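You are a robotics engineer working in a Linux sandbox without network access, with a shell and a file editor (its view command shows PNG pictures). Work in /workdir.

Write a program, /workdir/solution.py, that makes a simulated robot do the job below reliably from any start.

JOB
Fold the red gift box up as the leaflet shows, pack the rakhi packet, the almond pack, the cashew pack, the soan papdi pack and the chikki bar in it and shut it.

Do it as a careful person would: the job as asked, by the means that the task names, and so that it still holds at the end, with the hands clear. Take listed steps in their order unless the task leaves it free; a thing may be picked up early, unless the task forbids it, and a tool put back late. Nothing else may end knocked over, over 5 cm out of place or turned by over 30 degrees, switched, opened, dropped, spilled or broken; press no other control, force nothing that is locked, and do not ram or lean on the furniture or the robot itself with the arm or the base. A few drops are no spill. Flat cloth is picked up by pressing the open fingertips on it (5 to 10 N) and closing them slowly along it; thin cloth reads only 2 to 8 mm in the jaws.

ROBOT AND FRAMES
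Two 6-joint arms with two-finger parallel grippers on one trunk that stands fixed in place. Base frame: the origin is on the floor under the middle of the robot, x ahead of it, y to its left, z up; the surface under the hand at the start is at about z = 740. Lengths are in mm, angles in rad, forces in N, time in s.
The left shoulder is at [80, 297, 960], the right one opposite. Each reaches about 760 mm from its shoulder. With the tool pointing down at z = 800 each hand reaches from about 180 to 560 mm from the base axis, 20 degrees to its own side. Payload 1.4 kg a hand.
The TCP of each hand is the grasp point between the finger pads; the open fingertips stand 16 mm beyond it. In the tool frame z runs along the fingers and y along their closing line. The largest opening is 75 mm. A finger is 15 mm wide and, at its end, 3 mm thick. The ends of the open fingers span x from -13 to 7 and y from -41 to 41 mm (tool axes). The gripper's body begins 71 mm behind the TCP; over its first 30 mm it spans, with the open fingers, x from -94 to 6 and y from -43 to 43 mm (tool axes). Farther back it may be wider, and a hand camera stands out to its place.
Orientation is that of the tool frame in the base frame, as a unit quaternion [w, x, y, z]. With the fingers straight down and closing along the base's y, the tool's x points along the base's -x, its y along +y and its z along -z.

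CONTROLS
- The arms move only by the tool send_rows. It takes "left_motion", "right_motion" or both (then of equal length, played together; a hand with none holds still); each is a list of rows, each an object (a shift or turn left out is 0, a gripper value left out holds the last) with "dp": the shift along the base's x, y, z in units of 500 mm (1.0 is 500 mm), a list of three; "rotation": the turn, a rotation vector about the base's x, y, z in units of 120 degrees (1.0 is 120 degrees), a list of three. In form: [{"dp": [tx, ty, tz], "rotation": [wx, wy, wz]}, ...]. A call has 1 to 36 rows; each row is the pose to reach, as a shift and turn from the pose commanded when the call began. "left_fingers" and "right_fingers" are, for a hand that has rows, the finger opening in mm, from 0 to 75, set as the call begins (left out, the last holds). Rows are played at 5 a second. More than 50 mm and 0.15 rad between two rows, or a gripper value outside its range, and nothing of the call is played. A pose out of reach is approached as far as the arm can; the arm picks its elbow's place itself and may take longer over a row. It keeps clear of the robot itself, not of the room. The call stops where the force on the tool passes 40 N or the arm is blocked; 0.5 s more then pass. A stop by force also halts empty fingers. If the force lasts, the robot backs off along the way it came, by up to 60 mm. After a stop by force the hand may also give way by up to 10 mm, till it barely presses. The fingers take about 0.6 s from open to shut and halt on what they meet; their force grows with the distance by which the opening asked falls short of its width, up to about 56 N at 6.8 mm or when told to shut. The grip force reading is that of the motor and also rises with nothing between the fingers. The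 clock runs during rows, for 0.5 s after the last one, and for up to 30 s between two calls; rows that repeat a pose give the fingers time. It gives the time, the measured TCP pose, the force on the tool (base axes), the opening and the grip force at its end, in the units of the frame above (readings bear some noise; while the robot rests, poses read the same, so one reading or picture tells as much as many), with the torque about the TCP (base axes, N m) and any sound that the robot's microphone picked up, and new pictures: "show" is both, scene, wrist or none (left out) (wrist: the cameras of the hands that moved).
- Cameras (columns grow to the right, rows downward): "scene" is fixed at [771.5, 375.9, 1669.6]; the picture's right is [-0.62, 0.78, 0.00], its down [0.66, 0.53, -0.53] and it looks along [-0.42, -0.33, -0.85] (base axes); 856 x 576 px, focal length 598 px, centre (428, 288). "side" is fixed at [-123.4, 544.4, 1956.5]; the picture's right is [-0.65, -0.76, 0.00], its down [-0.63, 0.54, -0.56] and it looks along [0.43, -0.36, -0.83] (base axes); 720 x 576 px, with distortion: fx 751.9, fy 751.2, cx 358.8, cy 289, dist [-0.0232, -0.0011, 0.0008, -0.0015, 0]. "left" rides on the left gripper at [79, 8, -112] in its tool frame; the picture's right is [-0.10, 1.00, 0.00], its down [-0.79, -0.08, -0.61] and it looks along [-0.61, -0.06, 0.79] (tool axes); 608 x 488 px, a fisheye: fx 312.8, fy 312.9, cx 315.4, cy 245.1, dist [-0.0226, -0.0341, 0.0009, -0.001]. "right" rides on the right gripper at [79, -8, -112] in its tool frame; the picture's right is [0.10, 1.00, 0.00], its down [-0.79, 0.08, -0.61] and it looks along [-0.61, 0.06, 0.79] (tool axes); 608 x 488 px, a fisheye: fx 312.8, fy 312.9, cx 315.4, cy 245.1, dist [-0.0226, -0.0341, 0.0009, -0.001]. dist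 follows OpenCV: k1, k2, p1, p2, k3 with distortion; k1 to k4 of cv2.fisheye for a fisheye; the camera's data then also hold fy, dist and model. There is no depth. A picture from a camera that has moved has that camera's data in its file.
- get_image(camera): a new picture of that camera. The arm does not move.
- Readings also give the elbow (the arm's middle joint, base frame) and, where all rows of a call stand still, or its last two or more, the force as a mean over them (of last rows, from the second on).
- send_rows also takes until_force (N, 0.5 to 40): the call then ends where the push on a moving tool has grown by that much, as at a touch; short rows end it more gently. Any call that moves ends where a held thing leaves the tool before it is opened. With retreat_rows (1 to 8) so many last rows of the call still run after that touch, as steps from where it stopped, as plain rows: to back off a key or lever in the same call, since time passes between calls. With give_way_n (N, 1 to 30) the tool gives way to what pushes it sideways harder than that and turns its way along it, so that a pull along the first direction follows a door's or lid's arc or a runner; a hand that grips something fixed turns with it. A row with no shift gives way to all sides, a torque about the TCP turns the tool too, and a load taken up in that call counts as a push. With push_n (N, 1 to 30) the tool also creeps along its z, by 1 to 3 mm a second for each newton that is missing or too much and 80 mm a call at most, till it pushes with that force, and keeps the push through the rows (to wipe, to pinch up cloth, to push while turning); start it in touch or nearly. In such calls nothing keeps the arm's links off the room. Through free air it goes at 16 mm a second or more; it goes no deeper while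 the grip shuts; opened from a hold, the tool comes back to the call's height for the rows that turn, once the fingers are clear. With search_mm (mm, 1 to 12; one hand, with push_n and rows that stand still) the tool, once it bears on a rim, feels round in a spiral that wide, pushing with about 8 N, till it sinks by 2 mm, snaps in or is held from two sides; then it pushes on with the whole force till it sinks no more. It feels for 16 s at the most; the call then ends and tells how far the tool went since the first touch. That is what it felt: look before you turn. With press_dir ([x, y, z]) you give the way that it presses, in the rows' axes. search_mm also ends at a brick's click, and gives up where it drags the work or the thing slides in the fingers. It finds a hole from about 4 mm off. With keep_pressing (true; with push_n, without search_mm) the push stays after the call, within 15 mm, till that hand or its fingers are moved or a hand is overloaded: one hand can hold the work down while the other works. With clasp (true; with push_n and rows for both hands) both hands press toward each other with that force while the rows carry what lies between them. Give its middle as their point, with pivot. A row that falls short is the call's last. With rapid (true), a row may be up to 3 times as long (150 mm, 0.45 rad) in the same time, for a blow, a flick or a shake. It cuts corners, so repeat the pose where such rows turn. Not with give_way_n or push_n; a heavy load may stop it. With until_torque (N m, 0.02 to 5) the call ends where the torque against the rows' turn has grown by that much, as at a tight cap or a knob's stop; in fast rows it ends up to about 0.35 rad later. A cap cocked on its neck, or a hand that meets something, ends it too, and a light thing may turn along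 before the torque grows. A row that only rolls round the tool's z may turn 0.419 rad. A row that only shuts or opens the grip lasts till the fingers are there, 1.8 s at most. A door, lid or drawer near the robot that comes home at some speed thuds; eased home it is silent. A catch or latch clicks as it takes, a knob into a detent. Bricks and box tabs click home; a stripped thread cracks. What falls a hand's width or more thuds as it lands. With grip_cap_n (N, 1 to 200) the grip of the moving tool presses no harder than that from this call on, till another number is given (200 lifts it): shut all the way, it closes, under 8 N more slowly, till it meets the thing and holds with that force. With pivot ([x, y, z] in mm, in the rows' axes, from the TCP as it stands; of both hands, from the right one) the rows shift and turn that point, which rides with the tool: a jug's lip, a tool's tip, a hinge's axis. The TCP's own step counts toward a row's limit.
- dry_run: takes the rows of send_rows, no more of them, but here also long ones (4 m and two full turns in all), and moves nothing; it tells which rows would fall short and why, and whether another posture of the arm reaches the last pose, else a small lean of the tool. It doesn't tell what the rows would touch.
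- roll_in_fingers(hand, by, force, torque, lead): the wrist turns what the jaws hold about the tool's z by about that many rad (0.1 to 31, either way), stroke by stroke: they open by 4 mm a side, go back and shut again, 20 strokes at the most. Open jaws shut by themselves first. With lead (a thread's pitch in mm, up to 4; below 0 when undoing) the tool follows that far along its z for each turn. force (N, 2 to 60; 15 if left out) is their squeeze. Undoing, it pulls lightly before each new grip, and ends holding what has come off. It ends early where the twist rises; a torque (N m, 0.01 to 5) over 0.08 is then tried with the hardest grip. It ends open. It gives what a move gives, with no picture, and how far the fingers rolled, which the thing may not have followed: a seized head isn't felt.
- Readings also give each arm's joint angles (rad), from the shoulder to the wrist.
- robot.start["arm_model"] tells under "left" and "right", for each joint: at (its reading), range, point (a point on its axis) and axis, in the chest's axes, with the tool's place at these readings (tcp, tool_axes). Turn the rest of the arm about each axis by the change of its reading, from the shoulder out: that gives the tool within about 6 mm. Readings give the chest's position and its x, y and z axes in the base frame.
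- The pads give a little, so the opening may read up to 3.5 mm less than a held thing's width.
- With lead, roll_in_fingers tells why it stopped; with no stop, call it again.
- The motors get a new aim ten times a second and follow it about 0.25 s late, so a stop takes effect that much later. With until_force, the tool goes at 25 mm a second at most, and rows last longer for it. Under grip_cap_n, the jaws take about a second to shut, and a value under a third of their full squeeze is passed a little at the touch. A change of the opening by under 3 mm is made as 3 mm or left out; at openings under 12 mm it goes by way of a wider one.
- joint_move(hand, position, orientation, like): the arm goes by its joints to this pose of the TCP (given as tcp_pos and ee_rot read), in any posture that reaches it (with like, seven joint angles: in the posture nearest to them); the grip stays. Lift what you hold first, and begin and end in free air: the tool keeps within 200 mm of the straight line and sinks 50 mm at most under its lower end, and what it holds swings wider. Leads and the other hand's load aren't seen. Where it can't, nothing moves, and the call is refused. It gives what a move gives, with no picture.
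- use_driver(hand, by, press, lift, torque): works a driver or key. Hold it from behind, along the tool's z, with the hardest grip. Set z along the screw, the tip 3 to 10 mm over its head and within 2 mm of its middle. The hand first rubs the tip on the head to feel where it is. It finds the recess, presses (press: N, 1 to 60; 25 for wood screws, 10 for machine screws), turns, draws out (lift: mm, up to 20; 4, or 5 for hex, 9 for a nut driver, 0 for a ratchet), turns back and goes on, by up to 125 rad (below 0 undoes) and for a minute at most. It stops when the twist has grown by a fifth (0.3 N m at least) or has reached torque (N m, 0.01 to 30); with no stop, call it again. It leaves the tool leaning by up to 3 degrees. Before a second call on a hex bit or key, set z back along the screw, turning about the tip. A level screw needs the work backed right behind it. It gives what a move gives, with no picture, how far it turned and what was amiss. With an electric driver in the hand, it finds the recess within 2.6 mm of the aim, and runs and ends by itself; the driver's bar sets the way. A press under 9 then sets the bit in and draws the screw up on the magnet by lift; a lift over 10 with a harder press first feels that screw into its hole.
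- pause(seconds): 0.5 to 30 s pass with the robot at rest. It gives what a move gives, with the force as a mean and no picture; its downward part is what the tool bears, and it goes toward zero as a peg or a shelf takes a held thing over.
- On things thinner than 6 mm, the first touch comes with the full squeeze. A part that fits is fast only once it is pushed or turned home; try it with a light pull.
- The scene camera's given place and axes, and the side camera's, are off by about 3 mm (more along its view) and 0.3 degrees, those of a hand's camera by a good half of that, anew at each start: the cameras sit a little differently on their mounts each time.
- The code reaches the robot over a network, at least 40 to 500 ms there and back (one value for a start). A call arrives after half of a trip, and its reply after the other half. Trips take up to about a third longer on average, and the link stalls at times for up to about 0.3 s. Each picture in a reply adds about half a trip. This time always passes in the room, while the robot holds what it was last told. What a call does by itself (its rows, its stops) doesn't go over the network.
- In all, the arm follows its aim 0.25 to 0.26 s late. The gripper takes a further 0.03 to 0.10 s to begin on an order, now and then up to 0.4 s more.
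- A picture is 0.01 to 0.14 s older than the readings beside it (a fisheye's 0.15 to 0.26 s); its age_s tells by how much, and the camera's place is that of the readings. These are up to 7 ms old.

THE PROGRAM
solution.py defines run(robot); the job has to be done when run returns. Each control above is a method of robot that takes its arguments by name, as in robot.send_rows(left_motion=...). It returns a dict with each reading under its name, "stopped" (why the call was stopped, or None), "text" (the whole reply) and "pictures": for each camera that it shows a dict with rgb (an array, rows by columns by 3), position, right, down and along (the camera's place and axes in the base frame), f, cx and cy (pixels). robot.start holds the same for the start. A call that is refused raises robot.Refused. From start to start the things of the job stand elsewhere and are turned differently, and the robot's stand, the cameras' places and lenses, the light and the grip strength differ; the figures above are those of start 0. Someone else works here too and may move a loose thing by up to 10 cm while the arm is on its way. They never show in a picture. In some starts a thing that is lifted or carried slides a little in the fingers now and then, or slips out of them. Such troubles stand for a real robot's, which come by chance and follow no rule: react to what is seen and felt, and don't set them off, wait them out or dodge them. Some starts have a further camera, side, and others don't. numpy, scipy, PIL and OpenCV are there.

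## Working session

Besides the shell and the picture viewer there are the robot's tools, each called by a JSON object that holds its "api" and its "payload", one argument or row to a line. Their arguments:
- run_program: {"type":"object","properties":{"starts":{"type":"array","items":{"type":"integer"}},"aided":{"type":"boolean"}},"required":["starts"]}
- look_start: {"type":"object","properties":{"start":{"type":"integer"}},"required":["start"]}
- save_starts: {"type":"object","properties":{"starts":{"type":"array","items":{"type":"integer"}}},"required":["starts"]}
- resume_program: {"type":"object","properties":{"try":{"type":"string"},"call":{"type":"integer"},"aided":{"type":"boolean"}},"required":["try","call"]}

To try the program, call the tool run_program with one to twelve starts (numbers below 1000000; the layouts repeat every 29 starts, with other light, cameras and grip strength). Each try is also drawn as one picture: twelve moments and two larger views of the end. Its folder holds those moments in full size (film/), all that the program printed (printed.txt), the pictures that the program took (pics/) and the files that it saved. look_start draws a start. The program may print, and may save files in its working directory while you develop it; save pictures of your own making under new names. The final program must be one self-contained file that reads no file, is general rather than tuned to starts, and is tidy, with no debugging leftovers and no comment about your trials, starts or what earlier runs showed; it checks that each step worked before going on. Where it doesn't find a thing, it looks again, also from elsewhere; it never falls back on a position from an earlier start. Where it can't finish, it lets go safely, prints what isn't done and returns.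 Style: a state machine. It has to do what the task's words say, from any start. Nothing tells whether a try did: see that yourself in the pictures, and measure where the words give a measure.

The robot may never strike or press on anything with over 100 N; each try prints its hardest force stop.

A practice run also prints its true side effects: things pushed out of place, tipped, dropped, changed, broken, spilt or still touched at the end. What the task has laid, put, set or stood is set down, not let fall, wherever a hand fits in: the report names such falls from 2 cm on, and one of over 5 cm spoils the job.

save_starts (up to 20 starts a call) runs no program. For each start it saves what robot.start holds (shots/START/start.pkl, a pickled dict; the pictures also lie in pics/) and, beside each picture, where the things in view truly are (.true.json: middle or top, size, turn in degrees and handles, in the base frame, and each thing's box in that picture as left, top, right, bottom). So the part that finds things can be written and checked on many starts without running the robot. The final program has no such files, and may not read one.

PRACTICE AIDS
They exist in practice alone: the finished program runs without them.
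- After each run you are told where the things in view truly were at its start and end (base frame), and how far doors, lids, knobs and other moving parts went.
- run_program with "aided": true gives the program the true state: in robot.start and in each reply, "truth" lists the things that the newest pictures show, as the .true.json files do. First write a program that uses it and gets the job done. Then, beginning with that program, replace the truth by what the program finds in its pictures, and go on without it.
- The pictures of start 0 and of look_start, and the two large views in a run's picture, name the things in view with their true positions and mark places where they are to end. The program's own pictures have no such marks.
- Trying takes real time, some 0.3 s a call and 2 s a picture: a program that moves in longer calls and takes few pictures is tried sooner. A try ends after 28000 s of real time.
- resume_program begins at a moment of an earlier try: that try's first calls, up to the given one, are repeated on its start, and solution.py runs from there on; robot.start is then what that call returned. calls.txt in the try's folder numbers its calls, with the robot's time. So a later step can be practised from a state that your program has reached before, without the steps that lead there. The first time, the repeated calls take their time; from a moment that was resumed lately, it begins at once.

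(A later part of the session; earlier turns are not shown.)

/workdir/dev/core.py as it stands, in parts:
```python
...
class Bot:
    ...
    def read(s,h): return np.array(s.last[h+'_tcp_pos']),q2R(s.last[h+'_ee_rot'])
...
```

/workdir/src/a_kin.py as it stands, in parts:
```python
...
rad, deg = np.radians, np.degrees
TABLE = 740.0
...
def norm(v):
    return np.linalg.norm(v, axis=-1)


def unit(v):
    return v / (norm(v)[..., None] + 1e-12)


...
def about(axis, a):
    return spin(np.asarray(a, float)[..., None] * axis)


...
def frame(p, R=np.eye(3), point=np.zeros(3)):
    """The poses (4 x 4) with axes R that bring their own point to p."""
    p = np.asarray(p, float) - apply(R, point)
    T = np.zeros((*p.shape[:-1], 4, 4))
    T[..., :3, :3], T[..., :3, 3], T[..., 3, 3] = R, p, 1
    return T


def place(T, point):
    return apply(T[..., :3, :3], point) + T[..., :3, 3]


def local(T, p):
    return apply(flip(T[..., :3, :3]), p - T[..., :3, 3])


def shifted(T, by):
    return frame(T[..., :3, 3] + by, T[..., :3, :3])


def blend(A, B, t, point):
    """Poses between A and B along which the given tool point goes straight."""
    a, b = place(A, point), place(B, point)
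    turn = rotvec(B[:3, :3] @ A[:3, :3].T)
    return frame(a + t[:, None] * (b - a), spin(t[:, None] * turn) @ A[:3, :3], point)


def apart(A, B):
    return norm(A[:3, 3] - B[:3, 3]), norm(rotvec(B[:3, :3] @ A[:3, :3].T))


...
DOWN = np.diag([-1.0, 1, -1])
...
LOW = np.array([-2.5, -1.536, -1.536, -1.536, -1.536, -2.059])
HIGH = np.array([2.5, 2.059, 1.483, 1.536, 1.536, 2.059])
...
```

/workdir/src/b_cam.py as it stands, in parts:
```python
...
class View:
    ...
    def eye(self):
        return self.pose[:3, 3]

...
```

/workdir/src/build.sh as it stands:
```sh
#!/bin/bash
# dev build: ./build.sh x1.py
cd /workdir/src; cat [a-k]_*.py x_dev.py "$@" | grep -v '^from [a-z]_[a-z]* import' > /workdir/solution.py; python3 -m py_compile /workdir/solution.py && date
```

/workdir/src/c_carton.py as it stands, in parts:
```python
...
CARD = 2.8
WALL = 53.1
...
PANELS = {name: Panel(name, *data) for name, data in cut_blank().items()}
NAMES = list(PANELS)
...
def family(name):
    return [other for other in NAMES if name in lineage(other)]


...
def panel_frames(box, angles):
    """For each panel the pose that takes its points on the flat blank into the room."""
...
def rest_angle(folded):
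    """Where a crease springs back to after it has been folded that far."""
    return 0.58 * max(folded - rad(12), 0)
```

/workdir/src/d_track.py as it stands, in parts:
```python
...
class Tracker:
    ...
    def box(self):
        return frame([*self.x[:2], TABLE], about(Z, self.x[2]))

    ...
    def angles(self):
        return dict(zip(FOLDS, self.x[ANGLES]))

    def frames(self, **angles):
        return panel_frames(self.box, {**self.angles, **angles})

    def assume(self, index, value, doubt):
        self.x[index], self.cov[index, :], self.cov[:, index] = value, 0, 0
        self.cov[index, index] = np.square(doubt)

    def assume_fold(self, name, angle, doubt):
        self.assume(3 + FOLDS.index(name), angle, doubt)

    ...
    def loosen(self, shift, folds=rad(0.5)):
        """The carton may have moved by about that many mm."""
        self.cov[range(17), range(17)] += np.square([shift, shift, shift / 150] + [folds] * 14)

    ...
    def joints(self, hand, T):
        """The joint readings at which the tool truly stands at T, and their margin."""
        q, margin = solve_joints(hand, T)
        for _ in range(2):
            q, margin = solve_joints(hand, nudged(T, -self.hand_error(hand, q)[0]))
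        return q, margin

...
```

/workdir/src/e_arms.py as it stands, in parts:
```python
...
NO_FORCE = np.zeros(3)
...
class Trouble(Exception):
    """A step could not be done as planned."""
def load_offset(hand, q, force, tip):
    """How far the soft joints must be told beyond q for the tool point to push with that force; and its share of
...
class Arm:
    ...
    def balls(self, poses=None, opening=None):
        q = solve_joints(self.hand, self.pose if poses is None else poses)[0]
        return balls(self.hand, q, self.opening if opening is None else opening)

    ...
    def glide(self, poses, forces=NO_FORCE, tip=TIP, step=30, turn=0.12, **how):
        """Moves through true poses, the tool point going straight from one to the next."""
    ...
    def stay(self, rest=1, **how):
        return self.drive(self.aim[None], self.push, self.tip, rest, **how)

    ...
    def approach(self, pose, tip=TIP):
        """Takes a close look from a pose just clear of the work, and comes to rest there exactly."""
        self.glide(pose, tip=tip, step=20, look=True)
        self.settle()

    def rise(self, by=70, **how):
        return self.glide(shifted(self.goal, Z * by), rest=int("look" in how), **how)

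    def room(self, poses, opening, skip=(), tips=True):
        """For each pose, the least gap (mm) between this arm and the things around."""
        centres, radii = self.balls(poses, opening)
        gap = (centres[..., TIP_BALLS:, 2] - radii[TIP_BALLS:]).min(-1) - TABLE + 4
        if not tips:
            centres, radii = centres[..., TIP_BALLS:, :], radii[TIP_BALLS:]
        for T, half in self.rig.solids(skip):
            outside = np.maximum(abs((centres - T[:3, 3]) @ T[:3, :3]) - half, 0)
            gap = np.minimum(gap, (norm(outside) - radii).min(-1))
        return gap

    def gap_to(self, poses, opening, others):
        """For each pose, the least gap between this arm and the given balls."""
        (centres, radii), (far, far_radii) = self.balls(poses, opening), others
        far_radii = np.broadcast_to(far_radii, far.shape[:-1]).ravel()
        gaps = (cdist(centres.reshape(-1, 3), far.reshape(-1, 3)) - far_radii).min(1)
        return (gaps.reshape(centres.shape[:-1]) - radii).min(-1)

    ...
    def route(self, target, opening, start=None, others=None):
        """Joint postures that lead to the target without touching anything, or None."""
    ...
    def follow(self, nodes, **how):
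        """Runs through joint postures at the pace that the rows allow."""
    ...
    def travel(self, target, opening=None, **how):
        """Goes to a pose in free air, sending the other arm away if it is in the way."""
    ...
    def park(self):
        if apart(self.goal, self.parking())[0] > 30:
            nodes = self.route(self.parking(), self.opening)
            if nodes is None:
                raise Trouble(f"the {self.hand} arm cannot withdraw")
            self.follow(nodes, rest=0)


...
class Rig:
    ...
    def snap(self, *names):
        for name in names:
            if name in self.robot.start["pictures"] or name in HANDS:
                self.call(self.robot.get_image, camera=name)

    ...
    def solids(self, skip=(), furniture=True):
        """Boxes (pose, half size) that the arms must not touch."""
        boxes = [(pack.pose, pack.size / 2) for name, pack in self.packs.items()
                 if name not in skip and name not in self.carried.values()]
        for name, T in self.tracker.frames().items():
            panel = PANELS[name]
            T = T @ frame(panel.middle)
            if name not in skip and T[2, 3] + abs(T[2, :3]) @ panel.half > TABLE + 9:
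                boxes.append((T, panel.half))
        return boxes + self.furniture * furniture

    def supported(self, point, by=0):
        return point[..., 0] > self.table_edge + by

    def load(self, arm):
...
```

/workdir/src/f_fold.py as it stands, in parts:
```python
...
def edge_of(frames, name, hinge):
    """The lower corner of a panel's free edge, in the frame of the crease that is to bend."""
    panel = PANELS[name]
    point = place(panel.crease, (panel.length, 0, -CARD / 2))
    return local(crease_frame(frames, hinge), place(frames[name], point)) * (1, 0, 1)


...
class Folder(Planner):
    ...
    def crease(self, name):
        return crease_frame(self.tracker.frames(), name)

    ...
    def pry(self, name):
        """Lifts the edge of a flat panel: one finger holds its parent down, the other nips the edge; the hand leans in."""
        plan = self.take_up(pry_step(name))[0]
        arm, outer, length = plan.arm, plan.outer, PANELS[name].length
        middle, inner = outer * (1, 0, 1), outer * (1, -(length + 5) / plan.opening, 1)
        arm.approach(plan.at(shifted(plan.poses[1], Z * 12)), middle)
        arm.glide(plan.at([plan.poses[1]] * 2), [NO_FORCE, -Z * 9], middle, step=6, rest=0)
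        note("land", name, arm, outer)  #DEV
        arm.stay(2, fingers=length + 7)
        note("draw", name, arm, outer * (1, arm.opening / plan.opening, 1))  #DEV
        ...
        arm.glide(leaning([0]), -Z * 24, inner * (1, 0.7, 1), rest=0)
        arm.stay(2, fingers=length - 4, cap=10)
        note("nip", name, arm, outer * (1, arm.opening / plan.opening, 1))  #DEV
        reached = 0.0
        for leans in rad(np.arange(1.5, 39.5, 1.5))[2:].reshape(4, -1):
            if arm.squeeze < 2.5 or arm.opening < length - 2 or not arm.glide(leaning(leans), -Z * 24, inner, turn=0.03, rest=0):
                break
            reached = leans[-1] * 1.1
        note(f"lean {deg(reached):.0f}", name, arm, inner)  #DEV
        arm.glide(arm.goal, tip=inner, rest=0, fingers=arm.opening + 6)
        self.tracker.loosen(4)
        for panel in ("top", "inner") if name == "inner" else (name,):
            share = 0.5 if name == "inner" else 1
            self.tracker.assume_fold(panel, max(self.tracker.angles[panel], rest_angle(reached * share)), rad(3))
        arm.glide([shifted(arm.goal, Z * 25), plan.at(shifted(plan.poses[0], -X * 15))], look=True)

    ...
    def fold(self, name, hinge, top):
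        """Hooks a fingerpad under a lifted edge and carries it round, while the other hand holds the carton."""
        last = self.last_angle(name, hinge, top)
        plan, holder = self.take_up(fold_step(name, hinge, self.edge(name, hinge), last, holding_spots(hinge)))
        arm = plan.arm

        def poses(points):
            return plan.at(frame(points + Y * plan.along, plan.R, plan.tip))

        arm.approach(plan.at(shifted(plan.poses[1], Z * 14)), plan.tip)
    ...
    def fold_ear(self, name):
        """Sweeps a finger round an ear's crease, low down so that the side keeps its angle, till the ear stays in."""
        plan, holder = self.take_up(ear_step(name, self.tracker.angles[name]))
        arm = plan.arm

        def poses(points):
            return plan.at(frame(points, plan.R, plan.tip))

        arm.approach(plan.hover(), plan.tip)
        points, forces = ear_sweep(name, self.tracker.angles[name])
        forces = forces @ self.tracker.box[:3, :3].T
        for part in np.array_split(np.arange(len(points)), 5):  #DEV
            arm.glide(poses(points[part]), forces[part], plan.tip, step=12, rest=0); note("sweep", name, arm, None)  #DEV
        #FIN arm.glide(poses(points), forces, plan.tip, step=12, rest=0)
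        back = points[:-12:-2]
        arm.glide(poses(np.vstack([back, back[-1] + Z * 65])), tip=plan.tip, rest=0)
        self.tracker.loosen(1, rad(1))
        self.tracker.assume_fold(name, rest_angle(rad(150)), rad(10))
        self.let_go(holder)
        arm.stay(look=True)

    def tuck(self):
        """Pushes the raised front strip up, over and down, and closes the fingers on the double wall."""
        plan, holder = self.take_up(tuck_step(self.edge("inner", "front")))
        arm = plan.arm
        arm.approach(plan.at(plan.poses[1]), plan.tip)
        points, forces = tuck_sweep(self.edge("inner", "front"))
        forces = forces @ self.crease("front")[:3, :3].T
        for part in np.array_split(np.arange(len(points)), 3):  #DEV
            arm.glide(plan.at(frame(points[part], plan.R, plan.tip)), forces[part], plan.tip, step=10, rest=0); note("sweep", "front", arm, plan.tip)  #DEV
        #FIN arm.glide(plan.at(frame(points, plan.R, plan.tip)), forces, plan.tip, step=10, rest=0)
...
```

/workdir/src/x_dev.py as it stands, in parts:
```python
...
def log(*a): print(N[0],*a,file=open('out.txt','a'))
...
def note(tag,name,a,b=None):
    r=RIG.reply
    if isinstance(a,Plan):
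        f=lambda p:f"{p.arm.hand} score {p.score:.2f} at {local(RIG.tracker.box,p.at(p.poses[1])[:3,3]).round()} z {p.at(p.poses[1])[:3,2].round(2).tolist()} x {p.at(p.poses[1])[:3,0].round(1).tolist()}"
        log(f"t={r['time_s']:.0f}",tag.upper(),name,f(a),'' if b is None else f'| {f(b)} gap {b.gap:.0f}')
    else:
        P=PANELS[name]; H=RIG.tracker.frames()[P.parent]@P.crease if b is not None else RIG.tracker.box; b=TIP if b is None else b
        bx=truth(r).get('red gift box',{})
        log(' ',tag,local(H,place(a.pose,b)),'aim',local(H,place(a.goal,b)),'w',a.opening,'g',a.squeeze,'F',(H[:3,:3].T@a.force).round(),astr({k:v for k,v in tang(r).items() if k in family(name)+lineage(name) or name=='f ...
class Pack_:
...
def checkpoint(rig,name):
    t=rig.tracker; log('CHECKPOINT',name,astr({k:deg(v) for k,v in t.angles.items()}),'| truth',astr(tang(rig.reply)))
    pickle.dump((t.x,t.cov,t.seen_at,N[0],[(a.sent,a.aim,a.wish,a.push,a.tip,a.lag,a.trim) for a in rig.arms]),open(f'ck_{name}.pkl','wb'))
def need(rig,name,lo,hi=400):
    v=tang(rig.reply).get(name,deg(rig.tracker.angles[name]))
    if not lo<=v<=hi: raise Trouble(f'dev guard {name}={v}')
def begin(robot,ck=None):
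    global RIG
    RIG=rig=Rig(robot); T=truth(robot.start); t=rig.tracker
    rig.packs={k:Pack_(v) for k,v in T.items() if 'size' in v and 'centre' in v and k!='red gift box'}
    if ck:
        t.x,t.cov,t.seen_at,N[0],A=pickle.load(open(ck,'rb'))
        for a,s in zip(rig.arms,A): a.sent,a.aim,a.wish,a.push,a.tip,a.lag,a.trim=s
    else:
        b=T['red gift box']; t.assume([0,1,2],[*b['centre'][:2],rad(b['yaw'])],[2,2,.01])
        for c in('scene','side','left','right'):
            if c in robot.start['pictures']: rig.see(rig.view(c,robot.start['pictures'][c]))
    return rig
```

```bash
cd /workdir/src; cp f_fold.py ../dev/f_fold_v1.py; python3 - <<'E'
s=open('c_carton.py').read()
s=s.replace('''    return 0.58 * max(folded - rad(12), 0)
''','''    return 0.58 * np.maximum(folded - rad(12), 0)


def crease_moment(name, angle, rest):
    """What it takes (N mm) to hold a crease at an angle; a side bears on its ears when it is folded far over."""
    width = 2 * abs(PANELS[name].crease[:3, 1]) @ PANELS[name].half
    strain = np.clip(angle - np.maximum(rest, rest_angle(angle)), 0, None) + rad(7)
    return width * strain + ("side" in name) * 1750 * np.clip(angle - rad(136), 0, rad(24))


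def panel_boxes(frames, names):
    """The panels as boxes: pose and half size."""
    return [(frames[name] @ frame(PANELS[name].middle), PANELS[name].half) for name in names]
''')
open('c_carton.py','w').write(s)
s=open('e_arms.py').read()
s=s.replace("def room(self, poses, opening, skip=(), tips=True):","def room(self, poses, opening, skip=(), tips=True, more=()):")
s=s.replace("for T, half in self.rig.solids(skip):\n            outside","for T, half in self.rig.solids(skip) + list(more):\n            outside")
a=s.index("        for name, T in self.tracker.frames().items():"); b=s.index("        return boxes + self.furniture")
s=s[:a]+'''        panels = panel_boxes(self.tracker.frames(), [name for name in NAMES if name not in skip])
        boxes += [(T, half) for T, half in panels if T[2, 3] + abs(T[2, :3]) @ half > TABLE + 9]
'''+s[b:]
open('e_arms.py','w').write(s)
E
cat > f_plan.py <<'E'
from e_arms import *  #DEV
# ---------------------------------------------------------------- planning a step


class Way:
    """Key poses of a hand, the first clear of the work; the tool point that works, a cost and further details."""

    def __init__(self, poses, tip, cost=0.0, **details):
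        self.poses, self.tip, self.cost = np.array(poses), tip, cost
        self.__dict__.update(details)


class Step:
    """The ways to do a step, in the frame of a crease or (None) of the box.

    touches: what the hand may come near; helper: the other hand's step; force: the push down at the second key pose;
    support: how far from the table's edge that pose must be; swept: boxes that moving card passes through.
    """

    def __init__(self, title, crease, ways, opening, touches=(), helper=None, force=0, support=-np.inf, swept=()):
        self.title, self.crease, self.ways, self.opening, self.touches = title, crease, ways, opening, touches
        self.helper, self.force, self.support, self.swept = helper, force, support, swept
        self.poses, self.tips, self.costs = (np.array([getattr(w, k) for w in ways]) for k in ("poses", "tip", "cost"))


class Plan:
    """A way, given to an arm."""

    def __init__(self, arm, step, way, score):
        self.arm, self.step, self.opening, self.score = arm, step, step.opening, score
        self.__dict__.update(way.__dict__)

    def at(self, poses):
        return self.arm.rig.origin(self.step.crease) @ np.array(poses)

    def hover(self):
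        return self.at(self.poses[0])


def lowest_corner(R, across=0.0):
    """The point of a fingertip that is lowest when the tool has these axes."""
    return np.array([0.5 - 5.5 * np.clip(R[2, 0] / 0.15, -1, 1), across, 16])


def upright_axes(headings, tilts):
    return [about(Z, a) @ DOWN @ about(Y, b) for a in rad(headings) for b in rad(tilts)]


def hold_step(spots, force, swept=()):
    """Pressing the card down at one of the spots (x, y, cost)."""
    ways = []
    for R in upright_axes(np.arange(0, 360, 20), [-30, -15, 12, 28]):
        tip = lowest_corner(R)
        ways += [Way(frame([(x, y, CARD + 55), (x, y, CARD)], R, tip), tip, cost) for x, y, cost in spots]
    return Step("hold the card down", None, ways, 50, force=force, support=35, swept=swept)


class Planner:
    """Finds which hand can do a step, and how, and brings the hands there."""

    def __init__(self, rig):
        self.rig, self.tracker, self.arms = rig, rig.tracker, rig.arms

    def rank(self, step, arm):
        """The arm's plans that are within its reach and touch nothing else, the best first."""
        origin = self.rig.origin(step.crease)
        poses = origin @ step.poses
        q, margin = self.tracker.joints(arm.hand, poses)
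        offset, strain = load_offset(arm.hand, q[:, 1], -Z * step.force, step.tips)
        margin = np.minimum(margin.min(1), np.minimum(q[:, 1] + offset - LOW, HIGH - q[:, 1] - offset).min(1))
        inland = place(poses[:, 1], step.tips)[:, 0] - self.rig.table_edge
        i = np.flatnonzero((margin > 0.02) & (strain < 1.2) & (inland > step.support))
        swept = [(origin @ T, half) for T, half in step.swept]
        room = arm.room(poses[i], step.opening, step.touches, not step.touches, swept).min(1)
        score = 4 * np.minimum(margin[i], 0.25) + np.minimum(room, 14) / 14 - step.costs[i] - strain[i]
        score -= 0.08 * norm(q[i, 0] - arm.aim)
        return [Plan(arm, step, step.ways[i[k]], score[k]) for k in np.argsort(-score) if room[k] > 2]

    def choose(self, step):
        """The best plan for the step and the helping hand's plan that goes with it; or None."""
        pairs = []
        for arm in self.arms:
            plans = self.rank(step, arm)[:12]
            if not step.helper:
                pairs += [(plan.score, plan, None) for plan in plans[:1]]
                continue
            helps = self.rank(step.helper, arm.other) if plans else []
            poses, scores = [help.at(help.poses) for help in helps[:1]], np.array([help.score for help in helps])
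            poses = self.rig.origin(step.helper.crease) @ np.array([help.poses for help in helps] or [np.eye(4)])
            found = 0
            for plan in plans if helps else ():
                gap = arm.other.gap_to(poses, step.helper.opening, arm.balls(plan.at(plan.poses), step.opening)).min(1)
                score = plan.score + scores + np.minimum(gap, 40) / 20 - 99 * (gap < 10)
                if gap.max() >= 10:
                    pairs.append((score.max(), plan, helps[score.argmax()]))
                    helps[score.argmax()].gap = gap[score.argmax()]  #DEV
                    found += 1
                if found == 3:
                    break
        return max(pairs, key=lambda pair: pair[0])[1:] if pairs else None

    def take_up(self, step):
        """Brings the hands over their work, and one that holds the card down onto it; returns their plans."""
        pair = self.choose(step)
        if pair is None:
            raise OutOfReach(step)
        plan, helper = pair
        arm, other = plan.arm, plan.arm.other
        note(step.title, "", plan, helper)  #DEV
        if not helper:
            if arm.gap_to(plan.at(plan.poses), plan.opening, other.balls()).min() < 20:
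                other.park()
            arm.travel(plan.hover(), plan.opening)
            return pair
        first, second = helper, plan
        if other.gap_to(helper.hover(), 75, arm.balls()) < arm.gap_to(plan.hover(), 75, other.balls()):
            first, second = plan, helper
        first.arm.travel(first.hover(), first.opening)
        nodes = second.arm.route(second.hover(), 75)
        if nodes is None:
            first.arm.park()
            second.arm.travel(second.hover(), second.opening)
            second, nodes = first, first.arm.route(first.hover(), 75)
        if nodes is None:
            raise Trouble("the arms are in each other's way")
        second.arm.follow(nodes, rest=0, fingers=second.opening)
        if helper.step.force:
            self.press(helper)
        return pair

    def press(self, plan):
        down, force = plan.at(plan.poses[1]), plan.step.force
        if not plan.arm.glide([shifted(down, Z * 12), down, down], [NO_FORCE, NO_FORCE, -Z * force], plan.tip, 15, rest=0):
            raise Trouble("the pressing hand was stopped")
        if plan.arm.force[2] < force / 2 - 3:
            raise Trouble("the pressing hand does not bear on the card")

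    def let_go(self, plan, **how):
        arm = plan.arm
        arm.glide([arm.goal, shifted(arm.goal, Z * 10), shifted(arm.goal, Z * 60)], tip=plan.tip, **{"rest": 0, **how})


class OutOfReach(Trouble):
    def __init__(self, step):
        super().__init__("the hands cannot get there to " + step.title)
        self.step = step


E
sed -i 's/            poses, scores = \[help.at(help.poses) for help in helps\[:1\]\], np.array(\[help.score for help in helps\])/            scores = np.array([help.score for help in helps])/' f_plan.py
git rm -q f_fold.py 2>/dev/null; rm -f f_fold.py
cat > g_steps.py <<'E'
from f_plan import *  #DEV
# ---------------------------------------------------------------- ways to work the card
# A crease's frame has x toward the panel's free edge as it lies flat, y along the crease and z up.

ALONG = {"side": (-58, 0, 58), "wing": (-22, 22), "flap": (-50, 0, 50), "inner": (-18, 18)}
TILTS = rad([-24, -12, 0, 12, 24])
LID = family("back")


def stance(lean, side, tilt=0.0):
    """Tool axes that close across a crease, leaning out over it and tilted along it."""
    z = np.array([-np.sin(lean), 0, -np.cos(lean)])
    y = side * np.array([-np.cos(lean), 0, np.sin(lean)])
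    return np.c_[np.cross(y, z), y, z] @ about(Y, tilt)


def radial(a):
    return np.stack([np.cos(a), 0 * a, np.sin(a)], -1)


def some(rows, count):
    return rows[np.linspace(0, len(rows) - 1, count).round().astype(int)]


def holding(hinge):
    """The other hand's step while that crease is bent."""
    if hinge == "front":
        return hold_step([(x, y, 0) for x in (-35, 0, 35) for y in (25, 50)], 20)
    if hinge == "flap":
        return hold_step([(x, y, 0) for x in (-35, 0, 35) for y in (115, 165, 185)], 24)
    s = np.sign(PANELS[hinge].crease[0, 3])
    rows = (-62, 0, 62) if "side" in hinge else (165, 215, 270)
    return hold_step([(-s * x, y, abs(x - 20) / 100) for x in (-25, 5, 35) for y in rows], 24)


def drag_step(move):
    """Sliding the carton under two fingertips; move is its new pose in its present frame."""
    ways, path = [], blend(np.eye(4), move, np.linspace(0, 1, 4), np.zeros(3))
    for R, x, y in product(upright_axes(np.arange(0, 360, 30), [-20, -8, 8, 20]), (-45, 0, 45), (-20, 30, 115)):
        tip = lowest_corner(R)
        poses = path @ frame((x, y, CARD), R, tip)
        ways.append(Way([shifted(poses[0], Z * 55), *poses, shifted(poses[-1], Z * 55)], tip,
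                        np.hypot(x, y - 50) / 100, spot=place(poses[-1], tip)))
    return Step("slide the carton", None, ways, 75, force=11, support=30)


def pry_step(name):
    length = PANELS[name].length
    level = np.arcsin(CARD / (length + 10))
    keys = [((6, 0, 45), level), ((6, 0, 0), level), ((-18, 0, 42), -0.7)]
    ways = []
    for side, tilt, along in product((1, -1), TILTS, ALONG[name.rstrip("+-")]):
        outer = lowest_corner(stance(0, side, tilt), -side * (length + 19) / 2)
        edge = np.array([length, along, -CARD / 2])
        poses = [frame(edge + by, stance(lean, side, tilt), outer) for by, lean in keys]
        ways.append(Way(poses, outer, abs(along) / 300 + 4 * abs(tilt), side=side, tilt=tilt, level=level))
    return Step("pry up the " + name, name, ways, length + 19, family(name), force=20, support=-4)


def sweep(edge, hinge, rest, last, lean):
    """The fingertip's way and push that carry an edge round a crease, from where it rests up to the angle last."""
    first, radius = np.arctan2(edge[2], edge[0]), norm(edge)
    a = np.linspace(first, first + last - rest, int((last - rest) * radius / (5 if radius < 80 else 10)) + 2)
    depth = np.minimum(max(edge[2] + CARD / 2, 4) + 8 * (a - first), 12.5 if radius < 80 else 16)
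    points = radius * radial(a) - depth[:, None] * radial(np.maximum(a, np.pi / 2 - lean))
    turning = crease_moment(hinge, a - first + rest, rest) / norm(points)
    grip = np.clip(2 - (a + lean - rad(10)) / rad(35), 0, 1) * (4 if radius < 80 else 2.5)
    return points, turning[:, None] * radial(a + np.pi / 2) - grip[:, None] * radial(a)


def fold_step(name, hinge, edge, rest, last):
    ways = []
    for lean in rad([10, 1]):
        points = sweep(edge, hinge, rest, last, lean)[0]
        points = np.vstack([points[0] + (8, 0, 50), points[0] + X * 12, some(points, 6)])
        for side, tilt, along in product((1, -1), rad([-30, -15, 0, 15, 30]), ALONG[name.rstrip("+-")]):
            R = stance(lean, side, tilt)
            tip = lowest_corner(R, -side * 37.5)
            ways.append(Way(frame(points + Y * along, R, tip), tip, abs(along) / 200 + abs(tilt) / 2 + (lean < 0.1),
                            R=R, along=along, lean=lean))
    return Step("fold the " + hinge, hinge, ways, 75, family(hinge), holding(hinge))


def ear_sweep(name, angle):
    """The fingertip's way and push round an ear's crease, in the box's frame."""
    s, e = np.sign(PANELS[name].crease[:2, 3])
    a = np.arange(angle - rad(16), rad(166), rad(10))
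    points = np.array([s * 103, e * 83.3, 11]) + 44 * np.c_[-s * np.sin(a), e * np.cos(a), 0 * a]
    return points, np.c_[-s * np.cos(a), -e * np.sin(a), 0 * a] * np.clip(0.3 + (a - angle) / 2.5, 0, 1.4)[:, None]


def ear_step(name, angle):
    s, e = np.sign(PANELS[name].crease[:2, 3])
    points = ear_sweep(name, angle)[0]
    keys = np.vstack([points[0] + Z * 62, some(points, 6), points[max(len(points) - 10, 0)] + Z * 62])
    tip, ways = np.array([6, -s * e * 37.5, 16]), []
    for heading, tilt, lean in product(rad([-40, -20, 0, 20, 40]), rad([0, 14, 28]), rad([10, 1])):
        R = about(Z, (s < 0) * np.pi + heading) @ stance(lean, s * e, tilt)
        ways.append(Way(frame(keys, R, tip), tip, abs(heading) + abs(tilt - 0.2) + (lean < 0.1), R=R))
    spots = [(x, y, 0) for x in (-40, 0, 40) for y in ((40, 115, 170) if e < 0 else (-40, -110))]
    return Step("fold the ear " + name, None, ways, 75, [name] + family(PANELS[name].parent), hold_step(spots, 16))


def pinch_step(name, angle, alongs, height):
    """Closing the fingers on a standing panel, so that it stands at that angle."""
    ways = []
    for side, tilt, along in product((1, -1), TILTS, alongs):
        R = stance(np.pi / 2 - angle, side, tilt)
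        tip, point = lowest_corner(R), height * radial(np.array(angle)) + Y * along
        ways.append(Way(frame([point + Z * (68 - height), point], R, tip), tip, abs(tilt) + abs(along) / 200))
    return Step("pinch the " + name, name, ways, 56, [name])


def tuck_sweep(edge):
    """The way and push of the finger's back that take the front strip up and over, in the front crease's frame."""
    a, b = np.linspace(min(np.arctan2(edge[2], edge[0]), 1.5), np.pi / 2, 8), rad(np.linspace(100, 175, 9))
    radius = min(norm(edge), 110)
    over = Z * WALL + np.linspace(radius - 18 - WALL, 42, 9)[:, None] * radial(b)
    return (np.vstack([radius * radial(a) - 18 * Z, over]),
            np.vstack([1.5 * radial(a + np.pi / 2), np.linspace(2, 3.5, 9)[:, None] * radial(b + np.pi / 2)]))


def tuck_step(edge):
    points, ways = tuck_sweep(edge)[0], []
    keys = np.vstack([points[0] + (18, 0, 45), points[0] + X * 18, some(points, 5), (-12, 0, 22)])
    for side, tilt in product((1, -1), TILTS):
        R = stance(rad(14), side, tilt)
        tip = lowest_corner(R, side * 25)
        ways.append(Way(frame(keys, R, tip), tip, abs(tilt), R=R, side=side, tilt=tilt))
    holder = hold_step([(x, y, 0) for x in (-20, 0, 20) for y in (45, 58)], 18)
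    return Step("tuck in the front", "front", ways, 46, family("front") + ["fore+", "fore-"], holder)


def lid_states(angles, totals):
    """The carton's frames as the lid is pushed up through those angles to the table; both its creases give."""
    states, now = [], angles["back"] + angles["lid"]
    for total in totals:
        back = min(angles["back"] + 0.62 * (total - now), rad(89))
        states.append(panel_frames(np.eye(4), {**angles, "back": back, "lid": total - back}))
    return states


def hold_under_lid(states):
    swept = [box for frames in states for box in panel_boxes(frames, LID)]
    return hold_step([(x, y, 0) for x in (-30, 0, 30) for y in (-15, -40)], 14, swept)


def lift_step(angles):
    """Raising the lid by its standing flap."""
    states = lid_states(angles, np.linspace(angles["back"] + angles["lid"], rad(62), 7))
    creases = np.array([frames["lid"] @ PANELS["flap"].crease for frames in states])
    pinch = pinch_step("flap", angles["flap"], (-40, 0, 40), 17)
    ways = [Way([creases[0] @ way.poses[0], *(creases @ way.poses[1])], way.tip, way.cost) for way in pinch.ways]
    return Step("lift the lid", None, ways, 40, LID, hold_under_lid(states))


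def swing_step(title, angles, last, helper=None):
    """Pushing the lid over from behind with the tips of the shut fingers."""
    now, ways = angles["back"] + angles["lid"], []
    totals = np.linspace(now, last, int((last - now) / rad(8)) + 2)
    states = lid_states(angles, totals)
    lids = np.array([frames["lid"] @ PANELS["back"].crease for frames in states])
    turn = PANELS["back"].crease[:3, :3]
    for lean, side, tilt, along in product(rad([40, 28]), (1, -1), TILTS, (-30, 0, 30)):
        R = turn @ stance(lean, side, tilt)
        tip = lowest_corner(R, side * 3)
        rim = np.maximum(totals, np.pi / 2 - lean + rad(10))
        depth = 24 + 22 * np.clip((totals - rad(110)) / rad(50), 0, 1)
        points = place(lids, (216, along, -CARD / 2)) - depth[:, None] * radial(rim) @ turn.T
        points[:, 2] = np.maximum(points[:, 2], 6)
        clear = points[0] + Y * 22
        ways.append(Way(frame([clear - 45 * R[:, 2], clear, *points], R, tip), tip,
                        abs(tilt) + abs(along) / 100 + (lean < 0.6) * (now < 0.8),
                        pushes=np.clip((totals - now) / 1.3, 0, 1.3)[:, None] * radial(totals + np.pi / 2) @ turn.T))
    return Step(title, None, ways, 0, LID, helper or hold_under_lid(states))


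def guide_step():
    """A finger's back as a ramp that leads the flap in behind the front wall."""
    ways = []
    for side, tilt, along in product((1, -1), TILTS, (-30, 0, 30)):
        R = stance(rad(30), side, tilt)
        tip = lowest_corner(R, side * 23)
        ways.append(Way(frame([(25, along, 95), (-14, along, 60), (25, along, 75)], R, tip), tip, abs(tilt) + abs(along) / 100))
    return Step("guide the flap", "front", ways, 40, family("front") + ["fore+", "fore-"])


E
cat > h_fold.py <<'E'
from g_steps import *  #DEV
# ---------------------------------------------------------------- working the card


class Folder(Planner):
    """The steps that move and bend the carton."""

    def edge(self, name, hinge):
        """The lower corner of a panel's free edge, in the frame of the crease that is to bend."""
        panel = PANELS[name]
        point = place(self.tracker.frames()[name] @ panel.crease, (panel.length, 0, -CARD / 2))
        return local(self.rig.origin(hinge), point) * (1, 0, 1)

    def drag(self, target):
        """Slides the carton toward a pose under two pressing fingertips."""
        start = self.tracker.box
        step = drag_step(np.linalg.inv(start) @ target)
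        step.ways = [way for way in step.ways if place(start, way.spot)[0] > self.rig.table_edge + 25]
        plan = self.take_up(Step(step.title, None, step.ways, 75, force=step.force, support=step.support))[0]
        arm = plan.arm
        self.press(plan)
        grasp = np.linalg.inv(start) @ arm.pose
        poses = plan.at(plan.poses[1:-1])
        way = place(poses[-1], plan.tip) - place(poses[0], plan.tip)
        push = unit(way) * min(4, norm(way) / 4) - Z * step.force
        arm.glide(poses, push, plan.tip, step=14, turn=0.06, rest=0)
        note("dragged", "floor", arm)  #DEV
        arm.glide(poses[-1], -Z * step.force, plan.tip, rest=0)
        moved = arm.pose @ np.linalg.inv(grasp)
        self.tracker.assume([0, 1, 2], [*moved[:2, 3], np.arctan2(moved[1, 0], moved[0, 0])],
                            np.array([4, 4, 0.03]) * (1 + norm(way) / 100))
        log("predicted", self.tracker.x[:2], deg(self.tracker.x[2]))  #DEV
        self.let_go(plan, rest=1, look=True)

    def pry(self, name):
        """Lifts the edge of a flat panel: one finger holds its parent down, the other nips the edge; the hand leans in."""
        plan = self.take_up(pry_step(name))[0]
        arm, outer, length = plan.arm, plan.tip, PANELS[name].length
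        middle, inner = outer * (1, 0, 1), outer * (1, -(length + 5) / plan.opening, 1)
        arm.approach(plan.at(shifted(plan.poses[1], Z * 12)), middle)
        arm.glide(plan.at([plan.poses[1]] * 2), [NO_FORCE, -Z * 9], middle, step=6, rest=0)
        note("land", name, arm, outer)  #DEV
        arm.stay(2, fingers=length + 7)
        pivot = np.append(local(self.rig.origin(name), place(arm.pose, inner))[:2], CARD / 2)

        def leaning(leans):
            return plan.at([frame(pivot, stance(plan.level - lean, plan.side, plan.tilt), inner) for lean in leans])

        arm.glide(leaning([0]), -Z * 24, inner * (1, 0.7, 1), rest=0)
        arm.stay(2, fingers=length - 4, cap=13)
        note("nip", name, arm, outer * (1, arm.opening / plan.opening, 1))  #DEV
        reached = 0.0
        for leans in rad(np.linspace(2.5, 38, 21)).reshape(3, -1):
            if arm.squeeze < 2.5 or arm.opening < length - 2 or not arm.glide(leaning(leans), -Z * 24, inner, rest=0):
                break
            reached = leans[-1] * (1.15 if arm.squeeze > 2.5 else 0.85)
            note(f"lean {deg(reached):.0f}", name, arm, inner)  #DEV
        arm.glide(arm.goal, tip=inner, rest=0, fingers=arm.opening + 6)
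        self.tracker.loosen(4)
        for panel, share in (("top", 0.45), ("inner", 0.55)) if name == "inner" else ((name, 1),):
            self.tracker.assume_fold(panel, max(self.tracker.angles[panel], rest_angle(reached * share)), rad(4))
        arm.glide([shifted(arm.goal, Z * 25), plan.at(shifted(plan.poses[0], -X * 15))], look=True)

    def fold(self, name, hinge, last):
        """Hooks a fingerpad under a lifted edge and carries it round, while the other hand holds the carton."""
        plan, holder = self.take_up(fold_step(name, hinge, self.edge(name, hinge), self.tracker.angles[hinge], last))
        arm = plan.arm

        def poses(points):
            return plan.at(frame(points + Y * plan.along, plan.R, plan.tip))

        arm.approach(plan.at(shifted(plan.poses[1], Z * 14)), plan.tip)
        points, forces = sweep(self.edge(name, hinge), hinge, self.tracker.angles[hinge], last, plan.lean)
        forces = forces @ self.rig.origin(hinge)[:3, :3].T
        on_table = -Z * 2.5 * (points[0, 2] < 2)
        arm.glide(poses(points[0] + [X * 12, X * 4, 0 * X]), [on_table, on_table, forces[0] + on_table], plan.tip,
                  step=6, rest=0)
        note("hook", hinge, arm, plan.tip)  #DEV
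        for part in np.array_split(np.arange(len(points)), 2):  #DEV
            arm.glide(poses(points[part]), forces[part], plan.tip, rest=0); note("sweep", hinge, arm, plan.tip)  #DEV
        #FIN arm.glide(poses(points), forces, plan.tip, rest=0)
        if last > rad(150):
            arm.glide(poses(points[-1] - Z * 3), forces[-1] - Z * (0 if "side" in name else 5), plan.tip, rest=0)
            note("more", hinge, arm, plan.tip)  #DEV
        rest = max(rest_angle(last) + rad(5), self.tracker.angles[hinge])
        turned = np.unwrap(np.arctan2(points[:, 2], points[:, 0]))
        back = np.flatnonzero(turned > turned[-1] - (last - rest) - rad(14))[::-2]
        away = points[back[-1]] * 1.1 + X * 5
        easing = np.minimum(np.linspace(0.8, 0, len(back)), 4 / norm(forces[back]))[:, None] * forces[back]
        arm.glide(poses(np.vstack([points[back], away, away + Z * 35])), [*easing, NO_FORCE, NO_FORCE], plan.tip, rest=0)
        self.tracker.loosen(1)
        self.tracker.assume_fold(hinge, rest, rad(6))
        if "side" in name:
            for ear in family(name)[1:]:
                self.tracker.assume_fold(ear, -rad(33), rad(10))
        self.let_go(holder)
        arm.rise(20, look=True)

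    def fold_ear(self, name):
        """Sweeps a finger round an ear's crease, low down so that the side keeps its angle, till the ear stays in."""
        plan, holder = self.take_up(ear_step(name, self.tracker.angles[name]))
        arm = plan.arm

        def poses(points):
            return plan.at(frame(points, plan.R, plan.tip))

        arm.approach(plan.hover(), plan.tip)
        points, forces = ear_sweep(name, self.tracker.angles[name])
        forces = forces @ self.tracker.box[:3, :3].T
        for part in np.array_split(np.arange(len(points)), 2):  #DEV
            arm.glide(poses(points[part]), forces[part], plan.tip, step=12, rest=0); note("sweep", name, arm, None)  #DEV
        #FIN arm.glide(poses(points), forces, plan.tip, step=12, rest=0)
        back = points[:-12:-2]
        arm.glide(poses(np.vstack([back, back[-1] + Z * 65])), tip=plan.tip, rest=0)
        side = PANELS[name].parent
        self.tracker.loosen(1)
        self.tracker.assume_fold(name, rad(87), rad(6))
        self.tracker.assume_fold(side, self.tracker.angles[side] - rad(4), rad(5))
        self.let_go(holder)
        arm.stay(look=True)

    def straighten(self, name, angle):
        """Pinches a standing panel, which leaves it parallel to the fingers."""
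        plan = self.take_up(pinch_step(name, angle, (-22, 0, 22), 12))[0]
        arm = plan.arm
        arm.glide(plan.at(plan.poses[1]), tip=plan.tip, step=15, rest=0)
        arm.stay(4, fingers=0, cap=12)
        note("pinch", name, arm, plan.tip)  #DEV
        arm.stay(1, fingers=30)
        self.tracker.loosen(3)
        self.tracker.assume_fold(name, angle - rad(2), rad(4))
        arm.rise(75, look=True)

    def tuck(self):
        """Pushes the raised front strip up, over and down, and closes the fingers on the double wall."""
        plan, holder = self.take_up(tuck_step(self.edge("inner", "front")))
        arm = plan.arm
        arm.approach(plan.at(plan.poses[1]), plan.tip)
        points, forces = tuck_sweep(self.edge("inner", "front"))
        forces = forces @ self.rig.origin("front")[:3, :3].T
        for part in np.array_split(np.arange(len(points)), 3):  #DEV
            arm.glide(plan.at(frame(points[part], plan.R, plan.tip)), forces[part], plan.tip, step=10, rest=0); note("sweep", "front", arm, plan.tip)  #DEV
        #FIN arm.glide(plan.at(frame(points, plan.R, plan.tip)), forces, plan.tip, step=10, rest=0)
        for down in rad([15, 30, 45, 60, 75, 90]):
            opening = 9.6 + 36 * np.cos(down)
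            R = stance(rad(14) * max(1 - down / 0.8, 0), plan.side, plan.tilt)
            tip = lowest_corner(R, plan.side * opening / 2)
            point = (CARD / 2 - opening, 0, WALL - 34 * np.sin(down))
            arm.glide(plan.at(frame(point, R, tip)), -Z * 5 * np.cos(down), tip, step=5, rest=0,
                      fingers=opening if down < 1.5 else 0, cap=25)
            note("down", "front", arm, tip)  #DEV
        arm.stay(3)
        note("shut", "front", arm, tip)  #DEV
        arm.stay(2, fingers=30)
        note("open", "front", arm, tip)  #DEV
        arm.rise(105)
        self.tracker.loosen(1.5, rad(3))
        for name in ("front", "top", "inner", "fore+", "fore-", "side+", "side-"):
            self.tracker.assume_fold(name, np.pi / 2, rad(4))
        self.let_go(holder)
        arm.stay(look=True)

    def lid_rests(self, back, lid):
        self.tracker.loosen(1.5, rad(2))
        for name, angle in (("back", back), ("lid", lid)):
            self.tracker.assume_fold(name, rest_angle(angle) + rad(3), rad(6))

    def lift_lid(self):
        """Takes the lid by its standing flap and bends it up, so that a finger finds room under it."""
        plan, holder = self.take_up(lift_step(self.tracker.angles))
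        arm = plan.arm
        arm.approach(plan.hover(), plan.tip)
        arm.glide(plan.at(plan.poses[1]), tip=plan.tip, step=15, rest=0)
        arm.stay(4, fingers=0, cap=20)
        note("pinch", "back", arm, plan.tip)  #DEV
        arm.glide(plan.at(plan.poses[2:]), Z * 0.8, plan.tip, step=15, turn=0.08, rest=0)
        note("lifted", "back", arm, plan.tip)  #DEV
        arm.glide(plan.at(plan.poses[:3:-1]), tip=plan.tip, step=20, rest=0)
        arm.stay(2, fingers=40)
        self.lid_rests(rad(38), rad(24))
        arm.glide(arm.goal @ frame(-Z * 60), look=True)
        self.let_go(holder)

    def raise_lid(self, last):
        """Pushes the lid up from behind, which folds the back wall up."""
        plan, holder = self.take_up(swing_step("fold the back wall up", self.tracker.angles, last))
        arm = plan.arm
        arm.glide(plan.at(plan.poses[1]), tip=plan.tip, rest=0)
        for part in np.array_split(np.arange(len(plan.pushes)), 3):  #DEV
            arm.glide(plan.at(plan.poses[2:][part]), plan.pushes[part] @ self.tracker.box[:3, :3].T, plan.tip, step=16, rest=0); note("swing", "back", arm, plan.tip)  #DEV
        #FIN arm.glide(plan.at(plan.poses[2:]), plan.pushes @ self.tracker.box[:3, :3].T, plan.tip, step=16, rest=0)
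        back = plan.poses[:1:-1][:int((last - rad(50)) / rad(8)) + 1]
        arm.glide(plan.at([*back, back[-1] @ frame(-Z * 50)]), tip=plan.tip, rest=0)
        self.lid_rests(0.62 * last, 0.38 * last)
        self.let_go(holder)
        arm.stay(look=True)

    def shut(self):
        """Swings the lid down while a finger of the other hand leads its flap in, and presses it home."""
        plan, guide = self.take_up(swing_step("shut the lid", self.tracker.angles, rad(180), guide_step()))
        arm, turn = plan.arm, self.tracker.box[:3, :3].T
        guide.arm.approach(guide.at(guide.poses[1]), guide.tip)
        arm.glide(plan.at(plan.poses[1]), tip=plan.tip, rest=0)
        poses, pushes = plan.at(plan.poses[2:]), plan.pushes @ turn
        for part in np.array_split(np.arange(len(poses) - 1), 6):  #DEV
            arm.glide(poses[part], pushes[part], plan.tip, step=12, rest=0); note("swing", "back", arm, plan.tip)  #DEV
        #FIN arm.glide(poses[:-1], pushes[:-1], plan.tip, step=12, rest=0)
        arm.glide(poses[-2], -Z * 3, plan.tip, rest=0)
        note("in", "back", arm, plan.tip)  #DEV
        guide.arm.glide(guide.at([guide.poses[2], guide.poses[0]]), tip=guide.tip, rest=0)
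        arm.glide([poses[-1]] * 2, [-Z * 4, -Z * 12], plan.tip, step=6, rest=2)
        note("home", "back", arm, plan.tip)  #DEV
        for name in LID:
            self.tracker.assume_fold(name, np.pi / 2, rad(4))
        self.tracker.loosen(4)
        self.let_go(plan, rest=1, look=True)
        note("free", "back", arm, plan.tip)  #DEV


E
python3 - <<'E'
s=open('e_arms.py').read()
s=s.replace('''    def supported(self, point, by=0):
        return point[..., 0] > self.table_edge + by
''','''    def origin(self, crease):
        """The frame of a crease or (None) of the box."""
        return self.tracker.frames()[PANELS[crease].parent] @ PANELS[crease].crease if crease else self.tracker.box
''')
open('e_arms.py','w').write(s)
s=open('x_dev.py').read()
s=s.replace("P=PANELS[name]; H=RIG.tracker.frames()[P.parent]@P.crease if b is not None else RIG.tracker.box;","H=RIG.origin(name) if b is not None else RIG.tracker.box;")
s=s.replace("or name=='front'})","or name=='front' and k[:4] in('side','fore')})")
s=s.replace("    else:\n        b=T['red gift box']","    else:\n        b=T['red gift box']; rig.table_edge=b['centre'][0]-150")
open('x_dev.py','w').write(s)
E
cat > x1.py <<'E'
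def steps(rig,f):
    t=rig.tracker
    def lifted(name,hinge=None):
        for i in range(2):
            if f.edge(name,hinge or name)[2]>4.5: return
            f.pry(name)
    def home():
        for i in range(3):
            target=frame([400,20,TABLE],about(Z,np.pi)); d,a=apart(t.box,target)
            if d<10 and a<rad(2.5): break
            f.drag(target); rig.snap('scene')
    def panel(n,last):
        lifted(n); need(rig,n,6); f.fold(n,n,rad(last)); rig.snap('scene'); need(rig,n,60)
    def ear(n): f.fold_ear(n); need(rig,n,60)
    def front(): f.fold('inner','front',rad(80)); rig.snap('scene'); need(rig,'front',20)
    def tuck(): f.tuck(); rig.snap('scene'); need(rig,'inner',70)
    def lift(): f.lift_lid(); rig.snap('scene'); need(rig,'back',8)
    def rais(): f.raise_lid(rad(125)); rig.snap('scene'); need(rig,'back',25)
    def shut(): f.shut(); rig.snap('scene','side')
    return [('home',home),('pried',lambda:lifted('inner','front'))]+[(n,lambda n=n:panel(n,163)) for n in('side-','side+')]+[(n,lambda n=n:ear(n)) for n in('fore-','aft-','fore+','aft+')]+[('up'+n,lambda n=n:f.straighten(n,rad(91))) for n in('side-','side+')]+[('front',front),('tuck',tuck)]+[(n,lambda n=n:panel(n,171)) for n in('wing-','wing+','flap')]+[('lift',lift),('raise',rais),('shut',shut)]
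def run(robot):
    rig=begin(robot,FROM and f'/workdir/runs/{FROM[0]}/ck_{FROM[1]}.pkl'); f=Folder(rig); rig.table_edge=235
    S=steps(rig,f); names=[n for n,_ in S]
    try:
        for n,s in S[names.index(FROM[1])+1 if FROM else 0:names.index(UNTIL)+1]: s(); checkpoint(rig,n)
    except Trouble as e: log('TROUBLE',e); print(e)
E
cat > b.sh <<'E'
#!/bin/bash
# ./b.sh UNTIL [run ck]
cd /workdir/src; if [ -n "$2" ]; then echo "FROM=('$2','$3')"; grep "CHECKPOINT $3 " ../runs/$2/out.txt | cut -c1-30 >&2; else echo "FROM=None"; fi > /tmp/cfg.py; echo "UNTIL='$1'" >> /tmp/cfg.py; ./build.sh /tmp/cfg.py ${X:-x1.py}
E
chmod +x b.sh; ./b.sh shut; python3 mock.py 12; cut -c1-230 /tmp/m/out.txt | grep 't=\|TROU\|STOP'
```

```text
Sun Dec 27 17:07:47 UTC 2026
the hands cannot get there to fold the wing+
cpu 7.2378644943237305
0 t=0 SLIDE THE CARTON  left score 1.39 at [-2. 33. 19.] z [0.09, -0.11, -0.99] x [-0.6, 0.8, -0.1] 
6 t=10 PRY UP THE INNER  left score 1.50 at [  17. -170.   17.] z [-0.0, -0.05, -1.0] x [-1.0, 0.0, 0.0] 
17 t=31 PRY UP THE SIDE-  left score -0.13 at [-125.  -58.   18.] z [-0.04, 0.0, -1.0] x [-0.0, -1.0, 0.0] 
28 t=52 FOLD THE SIDE-  left score 1.14 at [-128.  -62.   27.] z [-0.15, -0.5, -0.85] x [0.1, -0.9, 0.5] | right score 1.13 at [36. 61. 19.] z [-0.2, 0.07, -0.98] x [-0.9, 0.3, 0.2] gap 54
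40 t=79 PRY UP THE SIDE+  left score 0.81 at [125. -57.  18.] z [0.04, -0.0, -1.0] x [0.0, 1.0, 0.0] 
52 t=105 FOLD THE SIDE+  left score 1.37 at [128. -61.  28.] z [0.15, -0.5, -0.85] x [0.1, 0.9, -0.5] | right score 0.85 at [-7. 65. 19.] z [-0.23, 0.41, -0.88] x [-0.4, 0.8, 0.5] gap 40
64 t=131 FOLD THE EAR FORE-  left score 1.19 at [-102. -122.   31.] z [-0.17, -0.24, -0.96] x [0.0, -1.0, 0.2] | right score 1.64 at [ 41. 169.  19.] z [-0.2, 0.07, -0.98] x [-0.9, 0.3, 0.2] gap 160
73 t=155 FOLD THE EAR AFT-  right score 0.82 at [-101.  125.   29.] z [-0.15, 0.47, -0.87] x [0.1, 0.9, 0.5] | left score 1.58 at [  39. -111.   20.] z [0.13, 0.22, -0.97] x [-0.5, -0.8, -0.3] gap 55
82 t=175 FOLD THE EAR FORE+  left score 1.54 at [ 100. -109.   31.] z [0.08, -0.28, -0.96] x [-0.4, -0.9, 0.2] | right score 1.61 at [ 41. 169.  19.] z [-0.16, 0.13, -0.98] x [-0.7, 0.6, 0.2] gap 84
91 t=196 FOLD THE EAR AFT+  right score 1.32 at [100. 109.  31.] z [0.08, 0.28, -0.96] x [-0.4, 0.9, 0.2] | left score 1.50 at [   0. -108.   19.] z [-0.04, -0.2, -0.98] x [-0.2, -1.0, 0.2] gap 41
100 t=215 PINCH THE SIDE-  left score 1.35 at [-101.   -1.   30.] z [0.02, -0.41, -0.91] x [0.0, 0.9, -0.4] 
105 t=226 PINCH THE SIDE+  left score 1.92 at [101.   0.  29.] z [-0.02, 0.0, -1.0] x [0.0, 1.0, 0.0] 
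111 t=237 FOLD THE FRONT  left score 1.82 at [ -18. -174.   22.] z [-0.0, -0.17, -0.98] x [-1.0, 0.0, 0.0] | right score 1.02 at [36. 52. 20.] z [0.25, 0.43, -0.87] x [-0.4, -0.7, -0.5] gap 17
122 CHECKPOINT front front=44 top=4 inner=7 side+=89 fore+=87 aft+=87 side-=89 fore-=87 aft-=87 | truth 
122 t=259 TUCK IN THE FRONT  left score 1.97 at [  -0. -204.   76.] z [-0.0, -0.24, -0.97] x [-1.0, 0.0, 0.0] | right score 1.31 at [-2. 59. 20.] z [0.24, -0.09, -0.97] x [-0.9, 0.3, -0.3] gap 51
141 CHECKPOINT tuck front=90 top=90 inner=90 side+=90 fore+=90 aft+=87 side-=90 fore-=90 aft-=87 | truth 
141 t=288 PRY UP THE WING-  right score 1.04 at [-117.  259.   18.] z [-0.05, 0.0, -1.0] x [0.0, 1.0, 0.0] 
152 t=310 FOLD THE WING-  right score 1.36 at [-116.  261.   25.] z [-0.15, 0.5, -0.85] x [-0.1, -0.9, -0.5] | left score -0.57 at [ 36. 166.  19.] z [-0.1, -0.18, -0.98] x [-0.5, -0.8, 0.2] gap 27
164 CHECKPOINT wing- front=90 top=90 inner=90 side+=90 fore+=90 aft+=87 side-=90 fore-=90 aft-=87 wing-=97 | truth 
164 t=338 PRY UP THE WING+  right score 1.65 at [117. 258.  18.] z [0.05, 0.0, -1.0] x [-0.0, -1.0, -0.0] 
176 TROUBLE the hands cannot get there to fold the wing+
```

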